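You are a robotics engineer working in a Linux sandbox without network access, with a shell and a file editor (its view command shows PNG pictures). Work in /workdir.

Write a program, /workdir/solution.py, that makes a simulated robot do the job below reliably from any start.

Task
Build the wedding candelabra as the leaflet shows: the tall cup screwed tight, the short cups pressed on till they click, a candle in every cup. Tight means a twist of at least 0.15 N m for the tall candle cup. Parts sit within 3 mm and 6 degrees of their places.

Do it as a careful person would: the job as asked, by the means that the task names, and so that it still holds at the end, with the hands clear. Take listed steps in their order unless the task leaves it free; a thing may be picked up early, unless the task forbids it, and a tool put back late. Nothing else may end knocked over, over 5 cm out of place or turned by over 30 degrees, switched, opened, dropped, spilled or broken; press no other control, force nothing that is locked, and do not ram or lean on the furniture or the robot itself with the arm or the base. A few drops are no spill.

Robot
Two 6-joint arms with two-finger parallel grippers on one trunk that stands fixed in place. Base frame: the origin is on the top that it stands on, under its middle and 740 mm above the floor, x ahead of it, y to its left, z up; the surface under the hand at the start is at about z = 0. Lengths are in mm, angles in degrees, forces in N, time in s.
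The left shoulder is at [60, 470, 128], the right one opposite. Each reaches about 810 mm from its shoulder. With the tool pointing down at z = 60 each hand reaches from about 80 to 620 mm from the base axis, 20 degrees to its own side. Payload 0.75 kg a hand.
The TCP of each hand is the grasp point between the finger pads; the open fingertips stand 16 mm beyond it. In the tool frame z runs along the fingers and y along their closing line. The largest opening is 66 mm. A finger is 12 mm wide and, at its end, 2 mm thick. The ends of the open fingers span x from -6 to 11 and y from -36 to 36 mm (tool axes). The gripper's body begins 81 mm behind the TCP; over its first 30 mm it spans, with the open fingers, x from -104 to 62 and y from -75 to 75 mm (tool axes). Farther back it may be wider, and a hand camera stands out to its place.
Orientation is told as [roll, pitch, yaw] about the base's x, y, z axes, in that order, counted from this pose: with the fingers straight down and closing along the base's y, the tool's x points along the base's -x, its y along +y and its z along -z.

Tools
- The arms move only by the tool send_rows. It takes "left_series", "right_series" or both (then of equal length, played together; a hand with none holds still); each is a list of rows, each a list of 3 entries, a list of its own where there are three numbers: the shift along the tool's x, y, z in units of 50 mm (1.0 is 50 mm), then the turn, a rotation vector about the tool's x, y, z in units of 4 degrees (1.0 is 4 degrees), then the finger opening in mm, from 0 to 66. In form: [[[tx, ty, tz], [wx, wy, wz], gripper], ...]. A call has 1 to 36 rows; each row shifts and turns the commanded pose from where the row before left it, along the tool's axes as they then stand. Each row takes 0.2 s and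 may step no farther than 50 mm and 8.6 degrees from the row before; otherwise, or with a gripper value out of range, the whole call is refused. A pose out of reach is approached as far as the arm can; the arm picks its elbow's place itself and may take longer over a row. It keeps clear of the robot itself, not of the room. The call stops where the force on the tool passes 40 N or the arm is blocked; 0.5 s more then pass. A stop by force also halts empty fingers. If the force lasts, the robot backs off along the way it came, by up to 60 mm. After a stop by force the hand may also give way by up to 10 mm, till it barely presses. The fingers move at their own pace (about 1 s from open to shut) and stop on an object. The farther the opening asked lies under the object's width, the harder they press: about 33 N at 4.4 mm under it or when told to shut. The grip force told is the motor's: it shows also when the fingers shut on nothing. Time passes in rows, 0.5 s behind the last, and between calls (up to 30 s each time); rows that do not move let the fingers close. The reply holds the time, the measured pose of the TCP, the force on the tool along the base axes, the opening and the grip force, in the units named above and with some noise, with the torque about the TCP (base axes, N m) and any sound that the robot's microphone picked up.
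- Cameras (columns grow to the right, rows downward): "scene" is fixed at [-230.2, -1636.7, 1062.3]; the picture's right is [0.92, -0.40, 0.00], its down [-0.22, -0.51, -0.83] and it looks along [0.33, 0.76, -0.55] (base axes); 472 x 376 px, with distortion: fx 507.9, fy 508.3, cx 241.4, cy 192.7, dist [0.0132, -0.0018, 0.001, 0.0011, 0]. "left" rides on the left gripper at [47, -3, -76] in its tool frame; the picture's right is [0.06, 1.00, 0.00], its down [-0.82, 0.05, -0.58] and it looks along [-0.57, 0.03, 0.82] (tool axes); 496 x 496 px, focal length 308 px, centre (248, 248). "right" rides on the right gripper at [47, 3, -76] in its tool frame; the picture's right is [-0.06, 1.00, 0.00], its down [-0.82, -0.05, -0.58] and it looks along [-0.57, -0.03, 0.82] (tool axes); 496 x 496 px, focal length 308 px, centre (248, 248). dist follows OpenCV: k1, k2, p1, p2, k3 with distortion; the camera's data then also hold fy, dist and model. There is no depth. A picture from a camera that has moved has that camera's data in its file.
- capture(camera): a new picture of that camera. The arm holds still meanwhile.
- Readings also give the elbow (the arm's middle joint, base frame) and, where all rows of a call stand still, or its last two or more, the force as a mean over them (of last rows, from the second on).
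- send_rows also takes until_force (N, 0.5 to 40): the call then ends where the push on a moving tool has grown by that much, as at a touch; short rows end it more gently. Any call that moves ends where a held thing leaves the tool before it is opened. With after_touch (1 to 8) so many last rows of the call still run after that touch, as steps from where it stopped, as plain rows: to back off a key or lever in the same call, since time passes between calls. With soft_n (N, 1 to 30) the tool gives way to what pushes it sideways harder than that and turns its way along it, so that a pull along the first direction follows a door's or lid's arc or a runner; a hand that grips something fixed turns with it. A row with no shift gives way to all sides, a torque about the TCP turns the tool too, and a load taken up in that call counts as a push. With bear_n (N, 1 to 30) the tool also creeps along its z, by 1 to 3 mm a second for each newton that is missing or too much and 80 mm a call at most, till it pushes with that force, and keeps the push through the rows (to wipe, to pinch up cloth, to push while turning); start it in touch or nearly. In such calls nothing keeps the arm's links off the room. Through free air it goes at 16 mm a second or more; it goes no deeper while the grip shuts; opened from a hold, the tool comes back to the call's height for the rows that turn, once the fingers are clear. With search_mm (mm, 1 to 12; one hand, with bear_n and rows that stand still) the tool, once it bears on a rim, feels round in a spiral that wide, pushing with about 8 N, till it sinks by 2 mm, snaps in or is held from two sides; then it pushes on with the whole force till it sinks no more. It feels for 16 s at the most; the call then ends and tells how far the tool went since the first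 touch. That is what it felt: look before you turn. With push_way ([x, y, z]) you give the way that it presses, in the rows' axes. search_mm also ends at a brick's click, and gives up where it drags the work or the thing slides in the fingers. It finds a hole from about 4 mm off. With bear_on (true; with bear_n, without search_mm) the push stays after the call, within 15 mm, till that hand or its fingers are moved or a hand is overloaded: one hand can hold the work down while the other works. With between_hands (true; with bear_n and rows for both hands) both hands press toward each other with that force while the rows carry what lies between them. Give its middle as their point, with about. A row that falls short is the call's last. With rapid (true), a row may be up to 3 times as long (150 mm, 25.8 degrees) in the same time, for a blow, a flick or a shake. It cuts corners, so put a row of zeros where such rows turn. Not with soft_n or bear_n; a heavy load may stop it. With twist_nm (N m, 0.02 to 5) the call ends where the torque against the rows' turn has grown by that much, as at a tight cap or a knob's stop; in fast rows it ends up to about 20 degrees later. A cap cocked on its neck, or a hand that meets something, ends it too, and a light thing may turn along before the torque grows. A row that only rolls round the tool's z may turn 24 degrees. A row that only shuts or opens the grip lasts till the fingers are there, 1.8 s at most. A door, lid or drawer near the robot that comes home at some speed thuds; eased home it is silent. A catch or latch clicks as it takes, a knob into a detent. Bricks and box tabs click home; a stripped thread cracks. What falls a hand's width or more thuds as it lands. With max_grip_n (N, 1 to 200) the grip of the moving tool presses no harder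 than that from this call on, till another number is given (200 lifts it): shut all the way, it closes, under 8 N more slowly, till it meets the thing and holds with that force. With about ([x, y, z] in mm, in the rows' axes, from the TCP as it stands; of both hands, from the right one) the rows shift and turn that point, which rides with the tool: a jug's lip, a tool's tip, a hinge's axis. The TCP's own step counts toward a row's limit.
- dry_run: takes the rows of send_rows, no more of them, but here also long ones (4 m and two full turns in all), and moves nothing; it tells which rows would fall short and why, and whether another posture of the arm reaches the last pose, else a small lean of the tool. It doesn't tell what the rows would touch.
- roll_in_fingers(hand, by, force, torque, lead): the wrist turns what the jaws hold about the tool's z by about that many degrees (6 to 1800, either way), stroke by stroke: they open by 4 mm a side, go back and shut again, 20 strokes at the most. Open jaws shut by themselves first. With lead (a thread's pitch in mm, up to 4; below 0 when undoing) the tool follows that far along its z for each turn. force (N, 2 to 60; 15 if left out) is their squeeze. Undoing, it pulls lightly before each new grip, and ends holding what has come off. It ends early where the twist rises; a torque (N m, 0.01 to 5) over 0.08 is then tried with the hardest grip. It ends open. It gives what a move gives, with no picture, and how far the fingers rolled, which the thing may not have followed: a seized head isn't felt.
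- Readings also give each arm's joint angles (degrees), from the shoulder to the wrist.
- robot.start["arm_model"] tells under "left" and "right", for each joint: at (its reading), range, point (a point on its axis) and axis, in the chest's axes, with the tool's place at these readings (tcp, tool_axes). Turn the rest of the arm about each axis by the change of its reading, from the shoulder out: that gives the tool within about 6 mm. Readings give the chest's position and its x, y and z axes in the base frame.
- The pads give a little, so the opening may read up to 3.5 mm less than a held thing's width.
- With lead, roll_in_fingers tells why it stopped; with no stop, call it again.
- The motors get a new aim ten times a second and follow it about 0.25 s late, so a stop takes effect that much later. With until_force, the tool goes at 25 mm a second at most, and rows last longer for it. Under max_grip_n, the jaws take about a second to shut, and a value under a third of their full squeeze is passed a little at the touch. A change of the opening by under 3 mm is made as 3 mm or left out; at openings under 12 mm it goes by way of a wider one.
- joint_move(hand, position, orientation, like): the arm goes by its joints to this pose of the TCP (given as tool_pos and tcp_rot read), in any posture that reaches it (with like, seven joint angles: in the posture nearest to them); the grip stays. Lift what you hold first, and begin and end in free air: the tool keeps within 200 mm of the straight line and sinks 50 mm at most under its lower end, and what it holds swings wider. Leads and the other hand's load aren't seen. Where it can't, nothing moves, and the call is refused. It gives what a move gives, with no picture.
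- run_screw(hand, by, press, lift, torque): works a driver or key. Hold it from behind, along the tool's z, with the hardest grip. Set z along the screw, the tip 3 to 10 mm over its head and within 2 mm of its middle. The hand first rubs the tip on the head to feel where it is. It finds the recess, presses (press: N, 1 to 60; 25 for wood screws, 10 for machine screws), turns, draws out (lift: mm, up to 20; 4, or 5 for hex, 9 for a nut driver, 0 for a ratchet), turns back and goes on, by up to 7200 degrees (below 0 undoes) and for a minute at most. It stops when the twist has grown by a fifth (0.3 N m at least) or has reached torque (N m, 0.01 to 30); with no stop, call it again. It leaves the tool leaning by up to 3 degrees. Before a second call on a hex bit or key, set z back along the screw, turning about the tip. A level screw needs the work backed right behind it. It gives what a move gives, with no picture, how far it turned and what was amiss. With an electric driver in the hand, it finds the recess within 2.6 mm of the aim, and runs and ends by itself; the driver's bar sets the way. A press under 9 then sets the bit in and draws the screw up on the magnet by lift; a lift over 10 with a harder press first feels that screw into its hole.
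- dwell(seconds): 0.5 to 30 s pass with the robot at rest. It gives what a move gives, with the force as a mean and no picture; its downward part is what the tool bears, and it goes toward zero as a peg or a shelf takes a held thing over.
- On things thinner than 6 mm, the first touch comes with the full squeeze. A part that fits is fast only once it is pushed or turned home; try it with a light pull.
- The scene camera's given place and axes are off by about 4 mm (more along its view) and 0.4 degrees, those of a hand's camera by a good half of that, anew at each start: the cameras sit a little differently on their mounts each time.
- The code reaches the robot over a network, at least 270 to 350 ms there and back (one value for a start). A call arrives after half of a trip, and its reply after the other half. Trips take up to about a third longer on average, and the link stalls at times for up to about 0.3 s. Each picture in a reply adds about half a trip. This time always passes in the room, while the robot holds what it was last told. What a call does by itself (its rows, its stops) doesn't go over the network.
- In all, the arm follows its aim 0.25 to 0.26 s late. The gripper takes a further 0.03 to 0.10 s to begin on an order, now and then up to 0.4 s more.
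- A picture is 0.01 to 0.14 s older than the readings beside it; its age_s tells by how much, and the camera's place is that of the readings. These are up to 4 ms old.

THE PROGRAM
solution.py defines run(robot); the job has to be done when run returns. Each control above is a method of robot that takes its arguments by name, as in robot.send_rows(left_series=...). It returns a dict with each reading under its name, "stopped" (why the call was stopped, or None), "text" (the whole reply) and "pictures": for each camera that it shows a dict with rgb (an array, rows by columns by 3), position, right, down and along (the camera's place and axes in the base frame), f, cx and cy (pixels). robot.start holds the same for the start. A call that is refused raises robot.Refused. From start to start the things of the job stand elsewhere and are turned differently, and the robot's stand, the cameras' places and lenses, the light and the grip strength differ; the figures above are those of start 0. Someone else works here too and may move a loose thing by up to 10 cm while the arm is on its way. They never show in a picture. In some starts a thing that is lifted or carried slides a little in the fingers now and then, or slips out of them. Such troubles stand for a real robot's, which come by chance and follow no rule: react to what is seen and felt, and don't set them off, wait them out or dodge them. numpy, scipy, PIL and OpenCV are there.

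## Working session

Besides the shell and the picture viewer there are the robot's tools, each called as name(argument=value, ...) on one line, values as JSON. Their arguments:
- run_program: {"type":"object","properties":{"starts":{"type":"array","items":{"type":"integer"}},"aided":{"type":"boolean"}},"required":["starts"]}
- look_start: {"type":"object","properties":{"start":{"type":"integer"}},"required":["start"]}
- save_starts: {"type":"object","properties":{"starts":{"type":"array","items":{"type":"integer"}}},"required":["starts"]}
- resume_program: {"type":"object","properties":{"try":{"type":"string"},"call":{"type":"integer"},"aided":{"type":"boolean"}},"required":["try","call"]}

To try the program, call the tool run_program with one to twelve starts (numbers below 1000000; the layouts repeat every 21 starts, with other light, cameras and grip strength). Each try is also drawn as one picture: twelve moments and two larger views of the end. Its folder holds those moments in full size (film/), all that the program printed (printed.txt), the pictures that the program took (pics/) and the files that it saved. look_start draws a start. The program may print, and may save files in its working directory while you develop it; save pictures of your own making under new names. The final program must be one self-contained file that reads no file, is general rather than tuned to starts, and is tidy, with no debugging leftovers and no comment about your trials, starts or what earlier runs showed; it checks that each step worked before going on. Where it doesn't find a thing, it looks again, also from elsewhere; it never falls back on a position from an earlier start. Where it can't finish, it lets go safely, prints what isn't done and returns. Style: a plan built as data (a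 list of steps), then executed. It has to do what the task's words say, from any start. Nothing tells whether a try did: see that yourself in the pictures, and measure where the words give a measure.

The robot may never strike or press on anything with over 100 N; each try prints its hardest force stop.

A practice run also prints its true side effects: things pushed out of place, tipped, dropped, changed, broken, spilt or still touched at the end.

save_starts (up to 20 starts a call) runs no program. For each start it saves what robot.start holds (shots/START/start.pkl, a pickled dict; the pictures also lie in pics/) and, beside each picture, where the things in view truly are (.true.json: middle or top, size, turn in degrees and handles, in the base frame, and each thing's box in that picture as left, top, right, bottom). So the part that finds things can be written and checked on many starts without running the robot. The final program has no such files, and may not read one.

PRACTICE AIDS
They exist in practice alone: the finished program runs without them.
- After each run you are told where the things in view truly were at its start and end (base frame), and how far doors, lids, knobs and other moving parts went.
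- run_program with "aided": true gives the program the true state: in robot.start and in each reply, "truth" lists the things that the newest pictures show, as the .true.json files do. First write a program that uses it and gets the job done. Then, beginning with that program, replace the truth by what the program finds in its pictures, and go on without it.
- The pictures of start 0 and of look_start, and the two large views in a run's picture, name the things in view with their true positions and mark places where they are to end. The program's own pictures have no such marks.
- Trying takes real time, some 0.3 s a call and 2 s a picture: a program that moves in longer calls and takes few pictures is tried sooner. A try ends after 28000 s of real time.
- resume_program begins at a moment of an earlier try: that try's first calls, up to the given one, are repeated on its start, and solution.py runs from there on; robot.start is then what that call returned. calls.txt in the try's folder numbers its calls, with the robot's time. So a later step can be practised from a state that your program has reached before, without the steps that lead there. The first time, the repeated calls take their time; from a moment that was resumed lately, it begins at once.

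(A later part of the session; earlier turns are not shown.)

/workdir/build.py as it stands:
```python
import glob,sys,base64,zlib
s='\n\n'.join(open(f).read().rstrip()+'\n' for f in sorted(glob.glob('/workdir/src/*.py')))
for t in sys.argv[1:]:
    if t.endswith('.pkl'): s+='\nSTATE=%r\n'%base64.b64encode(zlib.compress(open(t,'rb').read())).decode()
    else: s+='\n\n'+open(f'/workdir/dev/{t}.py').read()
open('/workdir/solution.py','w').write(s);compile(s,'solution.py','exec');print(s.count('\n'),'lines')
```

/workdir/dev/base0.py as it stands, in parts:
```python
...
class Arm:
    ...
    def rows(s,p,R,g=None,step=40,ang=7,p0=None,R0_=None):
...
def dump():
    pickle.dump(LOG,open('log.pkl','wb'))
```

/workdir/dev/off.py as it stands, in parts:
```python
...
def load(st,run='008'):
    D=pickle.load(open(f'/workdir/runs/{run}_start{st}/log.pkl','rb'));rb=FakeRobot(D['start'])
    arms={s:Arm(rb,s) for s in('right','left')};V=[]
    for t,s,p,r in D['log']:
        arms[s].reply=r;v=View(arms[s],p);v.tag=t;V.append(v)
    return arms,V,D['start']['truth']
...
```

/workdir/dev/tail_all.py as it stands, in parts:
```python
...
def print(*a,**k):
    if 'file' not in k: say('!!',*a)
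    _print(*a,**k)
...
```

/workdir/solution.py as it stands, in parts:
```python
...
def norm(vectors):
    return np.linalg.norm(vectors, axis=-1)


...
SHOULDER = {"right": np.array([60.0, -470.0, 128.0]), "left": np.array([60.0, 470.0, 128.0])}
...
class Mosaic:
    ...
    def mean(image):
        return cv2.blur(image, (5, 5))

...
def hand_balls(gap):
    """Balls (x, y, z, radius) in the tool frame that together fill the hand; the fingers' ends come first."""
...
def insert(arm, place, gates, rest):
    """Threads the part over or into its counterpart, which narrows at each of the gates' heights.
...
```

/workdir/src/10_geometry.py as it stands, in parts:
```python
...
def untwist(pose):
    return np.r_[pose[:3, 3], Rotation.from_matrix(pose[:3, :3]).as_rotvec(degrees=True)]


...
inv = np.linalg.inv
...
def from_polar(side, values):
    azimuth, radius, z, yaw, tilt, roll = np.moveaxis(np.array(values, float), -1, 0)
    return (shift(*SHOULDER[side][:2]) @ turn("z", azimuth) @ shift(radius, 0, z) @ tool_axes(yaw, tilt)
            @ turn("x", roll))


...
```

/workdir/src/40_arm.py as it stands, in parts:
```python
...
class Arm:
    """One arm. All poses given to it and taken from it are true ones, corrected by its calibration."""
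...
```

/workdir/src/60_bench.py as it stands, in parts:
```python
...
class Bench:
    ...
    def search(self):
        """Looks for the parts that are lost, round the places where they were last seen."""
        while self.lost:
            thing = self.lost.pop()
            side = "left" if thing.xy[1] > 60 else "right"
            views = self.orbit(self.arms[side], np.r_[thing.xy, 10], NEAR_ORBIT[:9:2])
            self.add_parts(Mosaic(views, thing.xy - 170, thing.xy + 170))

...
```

```bash
cd /workdir; cat src/70* src/80* src/90*
```

```text
# ---------------------------------------------------------------- choosing grips

PAD = 3.5       # the middle of the finger pads lies this far along the tool's x
SQUEEZE = {RING: 25, COLUMN: 40, CROSSPIECE: 40, TALL_CUP: 40, DISH: 20, SHORT_CUP: 40, CANDLE: 20}
# the tilts at which a part can be held, the best one first
TILTS = {RING: (15, 0, 30), COLUMN: (15, 0, 30, 45), CROSSPIECE: (10, 0, 20), TALL_CUP: (0, 15, 30, 45),
         DISH: (15, 0, 30, 42), SHORT_CUP: (10, 0, 20, 30, 45), CANDLE: (35, 15, 25, 45, 52, 60)}


@dataclass
class Move:
    """How one arm takes a thing and sets it down."""
    thing: Thing
    arm: Arm
    grip: np.ndarray        # the tool's pose in the thing's frame
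    spin: np.ndarray        # the turn about its own axis after which the grip applies to it as it lies
    place: np.ndarray
    cost: float


def opening_for(shape):
    return shape.width + 12


def release_for(shape):
    return shape.width + (5 if shape is RING else 9)


def grips_on(shape, tilts):
    """Tool poses in the part's frame, each with a cost."""
    if shape is RING:
        holds = [turn("z", rose) @ shift(ROSES[0, 0]) @ turn("z", yaw) for rose in (0, 45) for yaw in (90, 270)]
    else:
        holds = [turn("z", 45 * (shape is CROSSPIECE))]
    pad = 0 if shape is TALL_CUP else PAD
    return [(hold @ shift(z=shape.grip_height) @ tool_axes(0, tilt) @ shift(-pad), ((tilt - tilts[0]) / 22) ** 2)
            for hold in holds for tilt in tilts]


def spins_of(shape):
    return turn("z", np.arange(0, 360, shape.period or 10.0))


def hardship(bench, arm, poses, lift, gap, things, bulk=()):
    """What it costs to work in each of these tool poses and to rise from it; endless where that can't be done."""
    costs = np.full(len(poses), np.inf)
    possible = arm.reaches(poses) & arm.reaches(shift(z=lift) @ poses)
    if possible.any():
        poses = poses[possible]
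        room = bench.room(arm, poses, gap, things, bulk=bulk)
        _, _, elbow, roll, wrist, spin = np.degrees(arm.joints_for(shift(z=lift) @ poses)).T
        strain = ((roll / 50) ** 2 + (spin / 70) ** 2 + (np.maximum(52 - elbow, 0) / 10) ** 2
                  + (np.maximum(28 - wrist, 0) / 10) ** 2)
        costs[possible] = np.where((room > 1.5) & (abs(spin) < 115), strain + (np.maximum(15 - room, 0) / 5) ** 2, np.inf)
    return costs


def lift_for(shape):
    return 50 if shape is CANDLE else 40


def plan_move(bench, thing, place, entry, sides, tilts=None, bulk=()):
    """The best way for one arm to bring the thing to a place, into which it sinks by entry; None if there is none.

    The thing must also be free to be taken from among the further bulk given.
    """
    shape, others, spins, moves = thing.shape, bench.standing(thing), spins_of(thing.shape), []
    for side, (grip, cost) in product(sides, grips_on(shape, tilts or TILTS[shape])):
        arm = bench.arms[side]
        taking = hardship(bench, arm, thing.pose @ spins @ grip, lift_for(shape), opening_for(shape), others, bulk)
        if taking.min() < np.inf:
            setting = hardship(bench, arm, place @ spins @ grip, entry + 25, release_for(shape), others, bulk)
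            moves += [Move(thing, arm, grip, spins[i], place @ spins[j], cost + taking[i] + setting[j] + (side == "left"))
                      for i in np.argsort(taking)[:2] for j in np.argsort(setting)[:2]]
    for move in sorted(moves, key=lambda move: move.cost)[:8]:
        start = shift(z=lift_for(shape)) @ thing.pose @ move.spin @ move.grip
        goal = shift(z=entry + 20) @ move.place @ move.grip
        if move.cost < np.inf and bench.route(move.arm, start, goal, shape.width, others, Thing(shape, inv(move.grip))):
            return move
    return None


def plan_relay(bench, thing, place, entry, tilts=None, bulk=()):
    """The best way to bring the thing to a free spot, from which the right arm can take it on to its place."""
    taken = np.vstack([other.bulk for other in bench.standing()] + [ROBOT_BULK] + list(bulk))
    room = np.minimum((norm(bench.spots[:, None] - taken[:, :2]) - taken[:, 2]).min(1),
                      bench.clutter.distance(np.c_[bench.spots, np.full(len(bench.spots), 10.0)]))
    far_left = thing.xy[1] > bench.plinth.xy[1] + 90
    wanted = (210, -30) if far_left else (270, bench.plinth.xy[1] - 200)
    merit = np.minimum(room - thing.shape.width / 2, 60) - 0.15 * norm(bench.spots - wanted)
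    source, best = thing.pose, None
    for _ in range(10):
        spot = bench.spots[merit.argmax()]
        merit[norm(bench.spots - spot) < 30] = -np.inf
        first = plan_move(bench, thing, shift(*spot), 0, SHOULDER)
        if first:
            thing.pose = shift(*spot)
            second = plan_move(bench, thing, place, entry, ["right"], tilts, bulk)
            thing.pose = source
            if second and (best is None or first.cost + second.cost < best.cost):
                best = first
                best.cost += second.cost
    return best
# ---------------------------------------------------------------- handling

# how a part may shift and turn in the fingers, in the tool's axes: as it is gripped, and when it slides
GRIPPED, SLID = (1.5, 0.6, 1.5, 0.3, 0.6, 0.5), (4, 0.8, 6, 1.5, 8, 1.5)
FEELS = np.vstack([MIDDLE, circle(0.9, 0, 5), circle(1.8, 0, 8)])
TIGHT = 0.22


def lower(arm, goal, stride=6.0):
    """Brings the tool straight down through free air, in steps that correct its drift."""
    height, free = arm.goal[2, 3] - goal[2, 3], None
    for step, height in enumerate(np.linspace(height, 0, int(max(height, 0) / stride) + 2)[1:]):
        if step:
            arm.learn()
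        arm.follow([shift(z=height) @ goal])
        free = arm.support if free is None else min(free, arm.support) if step > 1 else arm.support
        if arm.support > free + 9:
            raise Trouble("the hand meets something on its way down")


def rise(arm, height, stride=5.0):
    poses = shift(z=np.linspace(0, height, int(height / stride) + 2)[1:]) @ arm.goal
    arm.follow([pose for pose in poses if arm.reaches(pose)] or [arm.goal])


def sight_loose(bench, thing, view):
    shape = thing.shape
    pose, quality = fit(shape, thing.pose, [view], (4, 4, 0, 0, 0, 2 * bool(shape.period)), bench.standing(thing))
    if quality < 0.28:
        bench.lose(thing)
        raise Trouble(f"the {shape.name} is not where it was")
    thing.pose = pose


def take(bench, move):
    arm, thing, shape = move.arm, move.thing, move.thing.shape
    above = shift(z=shape.height - shape.grip_height + 35)
    bench.travel(arm, above @ thing.pose @ move.spin @ move.grip)
    arm.set_fingers(opening_for(shape))
    sight_loose(bench, thing, arm.look())
    grasp = thing.pose @ move.spin @ move.grip
    arm.follow([shift(z=-8) @ above @ grasp])
    arm.align(MIDDLE, grasp[:2, 3], 1.2)
    lower(arm, grasp, stride=8)
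    for _ in range(3):
        if arm.miss()[2] > 1.5:
            arm.learn(1.0)
            arm.follow([grasp])
    arm.align(MIDDLE, grasp[:2, 3], 0.9)
    arm.set_fingers(0, SQUEEZE[shape])
    if not -6 < arm.gap - shape.width < 3.5:
        arm.set_fingers(opening_for(shape))
        bench.lose(thing)
        raise Trouble(f"the fingers do not shut on the {shape.name}")
    pose = inv(arm.pose) @ thing.pose @ move.spin
    thing.pose = shift(y=-apply(pose, move.grip[:3, 3])[1]) @ pose
    arm.held = thing
    rise(arm, lift_for(shape), stride=4)


def sight_held(arm):
    """Looks how the part lies in the fingers; returns the view, without the part."""
    view, thing = arm.look(), arm.held
    (pose, quality), (other, rival) = (fit(thing.shape, view.tool @ thing.pose, [view], spread, pivot=inv(thing.pose))
                                       for spread in (GRIPPED, SLID))
    if max(quality, rival) < 0.25:
        raise Trouble(f"the {thing.shape.name} is not seen in the fingers")
    pose = other if rival > quality + 0.1 else pose
    thing.pose = inv(view.tool) @ pose
    view.cover(thing.shape, pose)
    return view


def vantages(bench, arm, view, above, guide):
    """Two tool poses near the one above the seat, from which the camera sees the guide past the part in the hand."""
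    ahead = turn("z", yaw_of(above) + 180)
    offsets = np.array(list(product((-40, -20, 0, 20, 40), (-100, -70, -45, -25, 0, 25, 45, 70, 100), (0, 25))), float)
    poses = shift(*apply(ahead, offsets).T) @ above
    points = apply(guide.pose, guide.shape.edges(apply(inv(guide.pose), (above @ arm.mount)[:3, 3]))[0])
    points = np.vstack([points + step for step in circle(5, 0, 4)])
    shown = np.array([view.shows(view.pixels(apply(inv(pose @ arm.mount), points))).mean() for pose in poses])
    free = arm.reaches(poses) & (bench.room(arm, poses, arm.gap, bench.standing(), arm.held) > 12)
    merit = np.where(free, shown - norm(offsets) / 250, -np.inf)
    first = merit.argmax()
    second = np.where(norm(offsets[:, :2] - offsets[first, :2]) > 40, merit, -np.inf).argmax()
    return [poses[i] for i in (second, first) if free[i] and shown[i] > 0.3]


def sight_seat(bench, arm, step, place):
    """Brings the part over its place and measures that place, by the parts that guide it there."""
    def guide_at(shape, z):
        return Thing(shape, shift(*seat[:2, 3], z + seat[2, 3] - step.seat[2, 3]) @ turn("z", yaw_of(seat)))

    seat, views = bench.seat(step), []
    view = sight_held(arm)
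    above = shift(z=step.entry + 24) @ place @ inv(arm.held.pose)
    for pose in vantages(bench, arm, view, above, guide_at(*step.guides[0])) + [above]:
        bench.travel(arm, pose)
        views.append(sight_held(arm))
    spin, found = inv(seat) @ place, []
    for shape, z in step.guides:
        guide, spread = guide_at(shape, z), 1.0 if found else 3.5
        pose, quality = fit(shape, guide.pose, views, (spread, spread, 0.6, 0, 0, 0), found)
        if quality < 0.35:
            raise Trouble(f"the {shape.name} is not seen where the {step.shape.name} belongs")
        seat = pose @ inv(guide.pose) @ seat
        found.append(Thing(shape, pose))
    return seat @ spin


def height_over(arm, place):
    return (arm.pose @ arm.held.pose)[2, 3] - place[2, 3]


def dip(arm, place, height, free, push):
    """Lowers the part by the shoulder alone, which keeps it from drifting; says whether it got down to the height."""
    step = -2.0 / arm.slope(LIFT, arm.held.pose[:3, 3])[2]
    arm.turn_only({LIFT: step})
    for _ in range(12):
        if height_over(arm, place) < height or arm.support > free + push:
            break
        arm.drive([arm.aim + step * np.eye(6)[LIFT]])
    return height_over(arm, place) < height


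def sink(arm, place, free, push, floor=-12.0):
    """Lowers the part till it bears with the push, or to the floor; returns how far above its place it is then."""
    goal = place @ inv(arm.held.pose)
    aim = height_over(arm, place)
    while aim > floor - 12 and height_over(arm, place) > floor:
        aim -= 4.0 if aim > floor + 16 else 2.0
        arm.follow([shift(z=aim) @ goal])
        if arm.support > free + push:
            break
    return height_over(arm, place)


def insert(arm, place, gates, rest):
    """Threads the part over or into its counterpart, which narrows at each of the gates' heights.

    It is to come to rest no higher than given. Returns what the force reads while the part sinks freely.
    """
    bottom, goal = arm.held.pose[:3, 3], place @ inv(arm.held.pose)
    lower(arm, shift(z=gates[0] + 4) @ goal, stride=5)
    free = arm.support
    for gate, following in zip(gates, gates[1:] + (None,)):
        for offset in FEELS:
            arm.align(bottom, (place[:3, 3] + offset)[:2], 0.5)
            if dip(arm, place, max(gate - 3, rest), free, 5):
                break
            arm.follow([shift(z=gate + height) @ goal for height in (3, 6, 8)])
            arm.follow([shift(*offset) @ shift(z=gate + 3) @ goal])
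        else:
            raise Trouble(f"the {arm.held.shape.name} does not go in")
        floor = following + 4 if following else -12
        for offset in FEELS:
            height = sink(arm, shift(*offset) @ place, free, 6, floor)
            if height < max(floor, rest):
                break
            arm.follow([shift(z=height + 3) @ goal])
        else:
            raise Trouble(f"the {arm.held.shape.name} sticks {height:.0f} mm above its place")
    return free


def press_home(arm, cup):
    """Pushes the cup straight down with the shut fingers in its mouth, harder and harder, till it clicks."""
    arm.set_fingers(0)
    tips = np.array([PAD - 1.5, 0, 6])
    goal = shift(*(apply(cup.pose, (0, 0, cup.shape.height)) - apply(arm.goal, tips))) @ arm.goal
    lower(arm, shift(z=9) @ goal)
    free = arm.support
    arm.align(tips, cup.xy, 0.6)
    for depth in range(-5, 30, 3):
        arm.follow([shift(z=-depth) @ goal])
        if arm.support > free + 6:
            break
    arm.aim, arm.clicked = arm.joints, False
    arm.heading = np.sign(SAG * (weight_on(arm.aim, 1.0) - weight_on(arm.aim)))
    for push in range(6, 60, 3):
        arm.drive([arm.aim], push)
        if arm.clicked or arm.support > free + 32:
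            break
    arm.turn_only({})
    arm.goal = arm.pose
    rise(arm, 45)
    if not arm.clicked:
        raise Trouble(f"the {cup.shape.name} does not click")


def screw_tight(arm, place, free):
    """Turns the cup down its thread, stroke by stroke, till the wrist feels it tight."""
    grip, height = place @ inv(arm.held.pose), height_over(arm, place)
    for _ in range(8):
        text = arm.call("roll_in_fingers", hand=arm.side, by=720, force=20, torque=TIGHT, lead=1.0)
        arm.opening = arm.gap
        arm.anchor()
        if "torque asked for" in text:
            return
        height = max(height - 2, 0)
        arm.follow([shift(z=height + 5) @ grip, shift(z=height) @ grip])
        arm.align(MIDDLE, grip[:2, 3], 0.5)
    raise Trouble("the tall cup does not get tight")


def let_go(arm, place):
    thing = arm.held
    arm.turn_only({})
    arm.set_fingers(release_for(thing.shape))
    thing.pose, arm.held, arm.goal = place, None, arm.pose
    rise(arm, thing.shape.height - thing.shape.grip_height + 35)


def set_down(bench, move):
    arm = move.arm
    bench.travel(arm, shift(z=35) @ move.place @ inv(arm.held.pose))
    sight_held(arm)
    lower(arm, shift(z=6) @ move.place @ inv(arm.held.pose))
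    if sink(arm, move.place, arm.support, 3) > 3:
        raise Trouble(f"the {move.thing.shape.name} does not come down on the table")
    let_go(arm, move.place)
# ---------------------------------------------------------------- the plan

@dataclass(eq=False)
class Step:
    name: str
    shape: Shape
    seat: np.ndarray        # where the part belongs, in the plinth's frame
    guides: list            # (shape, height) of what it is aimed at, the coarser one first
    gates: tuple            # the heights above its seat at which the way in narrows
    fasten: callable = None
    rest: float = 2.5       # how far above its seat it may come to rest, before it is fastened
    tilts: tuple = None

    @property
    def entry(self):
        return self.gates[0]


HUB = POST_TOP - 14
ARMS = {name: shift(*ARM_ENDS[i]) for name, i in (("far", 0), ("left", 1), ("right", 3), ("near", 2))}
CUPS = [(name, end, SHORT_CUP, HUB + STEP_TOP) for name, end in ARMS.items()]
CUPS.insert(2, ("middle", shift(), TALL_CUP, POST_TOP))
PLAN = [
    Step("rose ring", RING, shift(z=PLINTH_TOP), [(POST, 0)], (STUD_TOP - PLINTH_TOP, 8)),
    Step("column", COLUMN, shift(z=DOME_TOP), [(POST, 0)], (STUD_TOP - DOME_TOP, POST_TOP - DOME_TOP)),
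    Step("crosspiece", CROSSPIECE, shift(z=HUB), [(COLUMN, DOME_TOP), (POST, 0)], (STUD_TOP - HUB, POST_TOP - HUB)),
    Step("tall cup", TALL_CUP, shift(z=POST_TOP), [(CROSSPIECE, HUB)], (STUD_TOP - POST_TOP,), screw_tight, 10, (0,)),
    *[Step(f"{name} drip dish", DISH, end @ shift(z=HUB + PAN_TOP), [(ARM_END, HUB)],
           (PIN_TOP - PAN_TOP, STEP_TOP - PAN_TOP)) for name, end in ARMS.items()],
    *[Step(f"{name} short cup", SHORT_CUP, end @ shift(z=HUB + STEP_TOP), [(DISH, HUB + PAN_TOP), (ARM_END, HUB)],
           (PIN_TOP - STEP_TOP,), press_home, 7, (10, 0, 20)) for name, end in ARMS.items()],
    *[Step(f"{name} candle", CANDLE, end @ shift(z=z + cup.height - 22), [(cup, z)], (22,)) for name, end, cup, z in CUPS],
]


def cheapest(moves):
    return min(filter(None, moves), key=lambda move: move.cost, default=None)


def relay(bench, move):
    take(bench, move)
    set_down(bench, move)


def make_room(bench, steps):
    """Moves aside the parts that the hands could not take any more once these steps are under way."""
    for thing in [thing for thing in bench.things if thing.shape in (TALL_CUP, DISH, SHORT_CUP, CANDLE)]:
        shape = thing.shape
        step = next(step for step in steps if step.shape is shape)
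        last = max(i for i, other in enumerate(steps) if other.shape is (SHORT_CUP if shape is CANDLE else shape))
        bulk = [Thing(other.shape, bench.seat(other)).bulk for other in steps[:last + 1]]
        costs = [hardship(bench, arm, thing.pose @ spins_of(shape) @ grip, lift_for(shape), opening_for(shape),
                          bench.standing(thing), bulk).min() + cost
                 for arm in bench.arms.values() for grip, cost in grips_on(shape, step.tilts or TILTS[shape])]
        if min(costs) > (8 if shape is CANDLE else 4):
            move = plan_relay(bench, thing, bench.seat(step), step.entry, step.tilts, bulk[:1])
            if move:
                relay(bench, move)


def choose_move(bench, step):
    """The best way to do the step; a part that is badly placed for it is first brought to a better spot."""
    def direct(things):
        return cheapest(plan_move(bench, thing, bench.seat(step), step.entry, SHOULDER, step.tilts) for thing in things)

    things = bench.loose(step.shape)
    move = direct(things)
    if move is None or move.cost > 8:
        detour = cheapest(plan_relay(bench, thing, bench.seat(step), step.entry, step.tilts) for thing in things[:2])
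        if detour and (move is None or detour.cost + 3 < move.cost):
            relay(bench, detour)
            move = direct([detour.thing])
    if move is None:
        raise Trouble(f"no hand can bring a {step.shape.name} to its place")
    return move


def mount(bench, step):
    if step.shape is CROSSPIECE:
        make_room(bench, PLAN[PLAN.index(step):])
    move = choose_move(bench, step)
    arm, thing = move.arm, move.thing
    take(bench, move)
    place = sight_seat(bench, arm, step, move.place)
    free = insert(arm, place, step.gates, step.rest)
    if step.shape is TALL_CUP:
        screw_tight(arm, place, free)
    let_go(arm, place)
    thing.placed = True
    if fit(thing.shape, place, [arm.look()], (1, 1, 0.7, 0, 0, 2 * bool(thing.shape.period)))[1] < 0.2:
        raise Trouble(f"the {thing.shape.name} is not seen in its place")
    if step.shape is SHORT_CUP:
        press_home(arm, thing)
    if step.shape in (CROSSPIECE, TALL_CUP):
        bench.resight_stand()


def recover(bench):
    """After trouble: brings the hands clear and looks for whatever has gone from its place."""
    for arm in bench.arms.values():
        if arm.held and arm.gap < arm.held.shape.width - 7:
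            arm.held.pose = arm.pose
            bench.lose(arm.held)
            arm.held = None
        if arm.held:
            raise Trouble("still holding")
        rise(arm, max(200 - arm.goal[2, 3], 0))
    bench.search()


def carry_out(bench, step):
    for _ in range(4):
        try:
            return mount(bench, step)
        except Trouble as trouble:
            print(f"{step.name}: {trouble}")
            recover(bench)
    raise Trouble(f"the {step.name} cannot be put in its place")


def run(robot):
    bench, steps = Bench(robot), list(PLAN)
    try:
        bench.survey()
        while steps:
            carry_out(bench, steps[0])
            steps.pop(0)
    except Trouble as trouble:
        print(f"Giving up: {trouble}. Not done: {', '.join(step.name for step in steps)}.")
```

```bash
cd /workdir; cat dev/tail_dev.py dev/tail_all.py dev/tail_dry.py dev/sub.py
```

```text
# ---- development harness
import pickle,time,os,traceback,base64,zlib
np.set_printoptions(suppress=True,precision=1,linewidth=220,floatmode='fixed')
class DEV: calls=0;raw=[];log=None;n=0;truth=None;quiet=True;views=[]
def say(*a):
    if DEV.log is None: DEV.log=open('log.txt','w')
    print(*a,file=DEV.log,flush=True)
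class Spy:
    def __init__(s,robot): s._r=robot;s.start=robot.start;s.Refused=robot.Refused;DEV.truth=robot.start.get('truth')
    def __getattr__(s,name):
        def f(**k):
            r=getattr(s._r,name)(**k);DEV.calls+=1
            if r.get('truth'): DEV.truth=r['truth']
            return r
        return f
SKIP=('left_','right_','chest','clock','right joints allow','left joints allow');_call=Arm.call
def call(self,control,**k):
    t=_call(self,control,**k);r=self.reply;s=self.side
    DEV.raw.append((DEV.calls,s,control,self.command.copy(),self.goal.copy(),{a[len(s)+1:]:b for a,b in r.items() if a.startswith(s)},r['clock'],self.held and self.held.shape.name,self.heading.copy()))
    extra={a:b for a,b in k.items() if 'series' not in a and control!='joint_move'};n=len(k.get(s+'_series',[]))
    odd=control not in('send_rows','joint_move') or r['stopped'] or any(not l.startswith(SKIP) for l in t.split('\n') if l.strip()) and control=='send_rows' or control=='send_rows' and set(extra)-{'max_grip_n'}
    if not DEV.quiet or odd:
        pt=self.held.pose[:3,3] if self.held else MIDDLE;az=turn('z',-np.degrees(self.joints[0]))
        say(f'#{DEV.calls} {s[0]} n{n} at',apply(self.pose,pt),'miss',apply(az,self.miss(pt)),'F',apply(az,r[s+'_contact_force']),'S%.1f'%self.support,'gap',self.gap,extra or '',('\n     '+' '.join(l for l in t.split('\n') if not l.startswith(SKIP))[:420]) if odd else '')
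    return t
Arm.call=call
_fit=fit
def fit(shape,pose,views,spread,others=(),pivot=np.eye(4)):
    p,q=_fit(shape,pose,views,spread,others,pivot)
    if not DEV.quiet and views:
        DEV.n+=1;say(f'   fit{DEV.n} {shape.name} q{q:.2f} d',untwist(inv(pose@pivot)@p@pivot),'at',p[:3,3],f'lean {lean_of(p):.1f} yaw {yaw_of(p):.1f}')
        ims=[]
        for v in views[:3]:
            im=cv2.resize(v.image,None,fx=2,fy=2,interpolation=cv2.INTER_CUBIC)
            P,_=shape.edges(apply(inv(p),v.camera[:3,3]));u=v.project(apply(p,P))
            if not len(u): continue
            for (x,y),o in zip((u+.5)*2-.5,v.shows(u)):
                if 0<=x<990 and 0<=y<990: im[int(y+.5),int(x+.5)]=(0,255,255) if o else (255,0,0)
            u=u.clip(0,495);h=int(np.clip(np.ptp(u,axis=0).max()*.6+15,50,248));x,y=np.int32(np.clip((u.min(0)+u.max(0))/2,h,496-h))*2
            ims.append(cv2.resize(im[y-2*h:y+2*h,x-2*h:x+2*h],(400,400),interpolation=cv2.INTER_AREA))
        if ims: cv2.imwrite(f'fit{DEV.n:03d}.jpg',np.hstack(ims)[...,::-1],[1,92])
        DEV.views.append((DEV.n,shape.name,pose,p,q,[(v.arm.side,v.joints,v.gap,getattr(v,'number',None)) for v in views],spread,pivot))
    return p,q
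_look=Arm.look
def look(self):
    v=_look(self);v.number=DEV.calls
    if not DEV.quiet and DEV.truth:
        p=self.pose[:2,3];T=sorted(DEV.truth,key=lambda t:norm(np.array(t['centre'][:2])-p))[:3]
        say(f'#{DEV.calls} look',*[(t['name'][-10:],t['centre'],t['yaw'],t['tilt']) for t in T])
    return v
Arm.look=look
NAMES={s.name:s for s in(SLAB,RACK,*PARTS)}
def state_of(b,**more):
    return dict(calls=DEV.calls,arms={k:dict({n:getattr(a,n) for n in a.__dict__ if n not in('robot','reply','held','side')},held=a.held and b.things.index(a.held)) for k,a in b.arms.items()},
        things=[(t.shape.name,t.pose,t.placed) for t in b.things],H=np.uint8((b.clutter.distances<0).sum(2)),spots=b.spots,**more)
def save(b,name,**more):
    pickle.dump(state_of(b,**more),open(f'state_{name}.pkl','wb'));say(f'== state {name} at call {DEV.calls}')
def restore(robot,d):
    b=Bench.__new__(Bench);b.things=[Thing(NAMES[n],p,f) for n,p,f in d['things']];b.plinth=b.things[0];b.spots=d['spots'];b.arms={};b.lost=[]
    for k,v in d['arms'].items():
        a=b.arms[k]=Arm.__new__(Arm);a.clicked=False;a.__dict__.update(v,robot=robot,side=k,reply=robot.start);a.held=v['held'] and b.things[v['held']]
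    c=b.clutter=Clutter.__new__(Clutter);c.distances=np.float32(ndimage.distance_transform_edt(~(np.arange(80)<d['H'][...,None]))-.5)*5
    DEV.calls=d['calls'];return b
def begin(robot):
    robot=Spy(robot)
    if 'STATE' in globals(): b=restore(robot,pickle.loads(zlib.decompress(base64.b64decode(STATE))))
    else:
        b=Bench(robot);t=time.process_time();b.survey();say('survey',[sum(t.shape is s for t in b.things) for s in PARTS],'cpu %.0f'%(time.process_time()-t),'clock',b.arms['left'].reply['clock']);save(b,'survey')
    DEV.quiet=False;return b
def finish(): pickle.dump((DEV.raw,DEV.views),open('raw.pkl','wb'))
def wrap_fn(name,fmt):
    f=globals()[name]
    def g(*a,**k):
        say('>>',name,fmt(*a,**k) if fmt else '');return f(*a,**k)
    globals()[name]=g
wrap_fn('take',lambda b,m:f"{m.thing.shape.name} {m.arm.side} {m.thing.pose[:3,3]} {polar(m.arm.side,m.thing.pose@m.spin@m.grip)} -> {polar(m.arm.side,m.place@m.grip)} cost {m.cost:.1f}")
wrap_fn('insert',lambda a,p,g,r:f"{a.held.shape.name} {p[:3,3]} held {untwist(a.held.pose@tool_axes(0))}")
wrap_fn('let_go',lambda a,p:f"{a.held.shape.name} off {(a.pose@a.held.pose)[:3,3]-p[:3,3]}")
for n in('set_down','recover','press_home','sight_seat'): wrap_fn(n,None)
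_print=print
def print(*a,**k):
    if 'file' not in k: say('!!',*a)
    _print(*a,**k)
def run(robot):
    try:
        b=begin(robot);first=sum(t.placed for t in b.things)-1
        for i,step in list(enumerate(PLAN))[first:LAST]:
            say('STEP',i,step.name,'clock',max(a.reply['clock'] for a in b.arms.values()));carry_out(b,step);save(b,str(i))
    except Exception as e: say(traceback.format_exc());_print('EXC',repr(e))
    finish()
LAST=99
_run=run
def run(robot):
    _run(robot)
    a=Arm(robot,'right');a.reply=robot.dwell(seconds=.5);a.anchor();out=[]
    for z in(18,50):
      for az in(0,50,100,-60):
        for tilt in(0,15,30,42):
          for yaw in(0,45,90,-90):
            cmd=a.command;rows=[]
            for r in range(290,110,-10):
                P=from_polar('right',(az,r,z,yaw,tilt,0));s=untwist(inv(cmd)@P);rows.append([(s[:3]/50).tolist(),(s[3:]/4).tolist(),66]);cmd=P
            try: t=robot.dry_run(right_series=rows)['text']
            except robot.Refused as e: t='REF'+str(e)
            out.append((z,az,tilt,yaw,t))
    pickle.dump(out,open('dry.pkl','wb'))
def sub(f,a,b):
    import glob
    f=glob.glob(f'/workdir/src/{f}*')[0] if f[0].isdigit() else '/workdir/'+f
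    s=open(f).read();assert s.count(a)==1,(f,s.count(a),a);open(f,'w').write(s.replace(a,b))
def func(f,name,new):
    "replace a def (top-level or method) by new text"
    import glob,re
    f=glob.glob(f'/workdir/src/{f}*')[0];L=open(f).read().split('\n')
    i=[k for k,l in enumerate(L) if re.match(rf'\s*(def|class) {name}\b',l)];assert len(i)==1,(name,i);i=i[0];ind=len(L[i])-len(L[i].lstrip());j=i+1
    while j<len(L) and (not L[j].strip() or len(L[j])-len(L[j].lstrip())>ind): j+=1
    while not L[j-1].strip(): j-=1
    if not new.strip():
        while j<len(L) and not L[j].strip(): j+=1
    open(f,'w').write('\n'.join(L[:i]+(new.strip('\n').split('\n') if new.strip() else [])+L[j:]))
```

```bash
cd /workdir; cat > dev/tail_dry.py <<'E'
import pickle
def run(robot):
    a=Arm(robot,'right');out=[]
    for z in(18,50):
      for az in(0,50,100,-60):
        for tilt in(0,15,30,42):
          for yaw in(0,45,90,-90):
            cmd=a.command;rows=[]
            for r in range(290,110,-10):
                P=from_polar('right',(az,r,z,yaw,tilt,0));s=untwist(inv(cmd)@P);rows.append([(s[:3]/50).tolist(),(s[3:]/4).tolist(),66]);cmd=P
            try: t=robot.dry_run(right_series=rows)['text']
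            except robot.Refused as e: t='REF'+str(e)
            out.append((z,az,tilt,yaw,t))
    pickle.dump(out,open('dry.pkl','wb'))
E
python3 build.py tail_dry
```

```text
1551 lines
```

run_program(starts=[0], aided=true)

```text
start 0: the program ran to its end; ended at 43 s after 129 calls; force stops 0; side effects: none; picture: runs/018_start0/film.png
truly, at the start (base frame, mm): marble plinth middle [360.0, -330.0, 58.0], turned -90.0 degrees; rose ring middle [455.0, -515.0, 19.0], turned -90.0 degrees; candelabra column middle [386.0, -714.0, 28.0], turned -175.0 degrees; candelabra crosspiece middle [266.0, -525.0, 18.0], turned -42.0 degrees; drip dish middle [326.0, -215.0, 7.0], turned -122.0 degrees; drip dish middle [236.0, -39.0, 7.0], turned 98.0 degrees; drip dish middle [335.0, -96.0, 7.0], turned -129.0 degrees; drip dish middle [187.0, -331.0, 7.0], turned 112.0 degrees; dinner candle middle [445.0, -205.0, 63.0], turned -90.0 degrees; dinner candle middle [445.0, -155.0, 63.0], turned -90.0 degrees; dinner candle middle [445.0, -105.0, 63.0], turned -90.0 degrees; dinner candle middle [445.0, -55.0, 63.0], turned -90.0 degrees; dinner candle middle [445.0, -5.0, 63.0], turned -90.0 degrees; tall candle cup middle [72.0, -632.0, 30.0], turned 158.0 degrees; short candle cup middle [136.0, -176.0, 20.0], turned -161.0 degrees; short candle cup middle [483.0, -268.0, 20.0], turned -6.0 degrees
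truly, at the end (base frame, mm): marble plinth middle [360.0, -330.0, 58.0], turned -90.0 degrees; rose ring middle [455.0, -515.0, 19.0], turned -90.0 degrees; candelabra column middle [386.0, -714.0, 28.0], turned -175.0 degrees; candelabra crosspiece middle [266.0, -525.0, 18.0], turned -42.0 degrees; drip dish middle [326.0, -215.0, 7.0], turned -122.0 degrees; drip dish middle [236.0, -39.0, 7.0], turned 98.0 degrees; drip dish middle [335.0, -96.0, 7.0], turned -129.0 degrees; drip dish middle [187.0, -331.0, 7.0], turned 112.0 degrees; dinner candle middle [445.0, -205.0, 63.0], turned -90.0 degrees; dinner candle middle [445.0, -155.0, 63.0], turned -90.0 degrees; dinner candle middle [445.0, -105.0, 63.0], turned -90.0 degrees; dinner candle middle [445.0, -55.0, 63.0], turned -90.0 degrees; dinner candle middle [445.0, -5.0, 63.0], turned -90.0 degrees; tall candle cup middle [72.0, -632.0, 30.0], turned 158.0 degrees; short candle cup middle [136.0, -176.0, 20.0], turned -161.0 degrees; short candle cup middle [483.0, -268.0, 20.0], turned -6.0 degrees
```

```bash
cd /workdir; python3 - <<'E'
import pickle,re
d=pickle.load(open('runs/018_start0/dry.pkl','rb'))
print(d[0][4][:900]);print(d[5][4][:900])
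E
```

```text
right hand would fall short: row 17, 18 (row 17: the arm would meet the robot's body; short by 7.0 mm and 0.0 degrees; no clear posture reaches the last pose from here; it does with the tool turned by [-21.0, 21.0, 0.0] degrees about the base axes)
right hand would fall short: row 13, 14, 15, 16, 17, 18 (row 13: the arm would meet the robot's body; short by 11.0 mm and 0.0 degrees; no clear posture reaches the last pose from here)
```

```bash
cd /workdir; python3 - <<'E'
import pickle,re
d=pickle.load(open('runs/018_start0/dry.pkl','rb'))
T={}
for z,az,tilt,yaw,t in d:
    m=re.search(r'\(row (\d+): ([^;]*)',t)
    T.setdefault((z,az),[]).append('%3d%s'%(290-10*(int(m[1])-1),'b' if 'body' in m[2] else 'r') if m else '  - ')
print('tilt 0/15/30/42 x yaw 0,45,90,-90')
for k,v in T.items(): print('%-10s'%str(k),' | '.join(' '.join(v[i:i+4]) for i in range(0,16,4)))
E
```

```text
tilt 0/15/30/42 x yaw 0,45,90,-90
(18, 0)    130b 160b 160b 160b | 180b 170b 180b 170b | 200b 190b 180b 170b | 200b 210b 180b 180b
(18, 50)   130b 160b 170b 170b | 190b 170b 170b 170b | 200b 190b 180b 170b | 290r 220b 180b 160b
(18, 100)  130b 170b 290r 170b | 190b 180b 290r 180b | 200b 200b 290r 180b | 290r 210b 290r 180b
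(18, -60)  130b 170b 160b 160b | 180b 180b 160b 180b | 200b 200b 160b 180b | 290r 210b 160b 180b
(50, 0)    120b 150b 160b 160b | 140b 170b 160b 160b | 180b 180b 160b 160b | 200b 180b 160b 160b
(50, 50)   120b 150b 160b 160b | 130b 170b 160b 160b | 160b 180b 160b 160b | 210b 190b 160b 160b
(50, 100)  120b 160b 290r 160b | 140b 170b 290r 160b | 190b 180b 290r 160b | 210b 190b 290r 160b
(50, -60)  120b 160b 160b 160b | 140b 170b 160b 160b | 180b 180b 160b 160b | 210b 180b 150b 160b
```

```bash
cd /workdir; python3 build.py >/dev/null; cat > dev/body.py <<'E'
import sys;sys.path.insert(0,'/workdir')
import pickle,re,numpy as np
from solution import *
d=pickle.load(open('runs/018_start0/dry.pkl','rb'))
C=[]
R=np.arange(290,110,-5.)
B=hand_balls(66)
for z,az,tilt,yaw,t in d:
    m=re.search(r'\(row (\d+): ([^;]*)',t)
    if m and 'body' in m[2]:
        P=from_polar('right',[(az,r,z,yaw,tilt,0) for r in R])
        c=np.einsum("nij,mj->nmi",P[:,:3,:3],B[:,:3])+P[:,None,:3,3]
        C.append((290-10*(int(m[1])-1),norm(c[...,:2]-SHOULDER['right'][:2]),c[...,2],(z,az,tilt,yaw)))
res=[]
for r1 in range(80,125,5):
 for t1 in range(60,125,10):
  for r2 in range(55,100,5):
   for t2 in(160,200):
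    ex=[]
    for rb,rad,h,_ in C:
        room=np.minimum(np.hypot(np.maximum(rad-r1,0),np.maximum(h-t1,0)),np.hypot(np.maximum(rad-r2,0),np.maximum(h-t2,0)))
        room=(room-B[:,3]).min(1)
        bad=R[room<=1.5];ex.append((bad.max() if len(bad) else 110)-rb)
    ex=np.array(ex);res.append((np.where(ex<5,(5-ex)*6,ex-5).mean(),r1,t1,r2,t2,ex.min(),ex.max(),ex))
res.sort(key=lambda r:r[0])
for r in res[:6]: print(r[:7])
ex=res[0][7]
print([(C[i][3],ex[i]) for i in np.argsort(ex)[:8]]);print([(C[i][3],ex[i]) for i in np.argsort(ex)[-8:]])
E
python3 dev/body.py
```

```text
(np.float64(17.094017094017094), 120, 90, 55, 160, np.float64(-5.0), np.float64(65.0))
(np.float64(17.094017094017094), 120, 90, 55, 200, np.float64(-5.0), np.float64(65.0))
(np.float64(17.136752136752136), 115, 100, 55, 160, np.float64(0.0), np.float64(70.0))
(np.float64(17.136752136752136), 115, 100, 55, 200, np.float64(0.0), np.float64(70.0))
(np.float64(17.264957264957264), 110, 110, 55, 160, np.float64(-5.0), np.float64(70.0))
(np.float64(17.264957264957264), 120, 90, 60, 160, np.float64(-5.0), np.float64(65.0))
[((18, 0, 15, 90), np.float64(-5.0)), ((18, 100, 15, -90), np.float64(-5.0)), ((18, -60, 15, -90), np.float64(-5.0)), ((18, 0, 42, 90), np.float64(0.0)), ((18, 50, 30, 90), np.float64(0.0)), ((18, 50, 42, 90), np.float64(0.0)), ((18, 0, 42, -90), np.float64(0.0)), ((18, 0, 30, 90), np.float64(0.0))]
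[((18, 0, 42, 0), np.float64(40.0)), ((50, -60, 30, 0), np.float64(45.0)), ((50, 0, 30, 0), np.float64(45.0)), ((18, -60, 0, 0), np.float64(60.0)), ((18, 0, 0, 0), np.float64(60.0)), ((18, 50, 0, 0), np.float64(60.0)), ((18, 100, 0, 0), np.float64(60.0)), ((50, 50, 30, 0), np.float64(65.0))]
```

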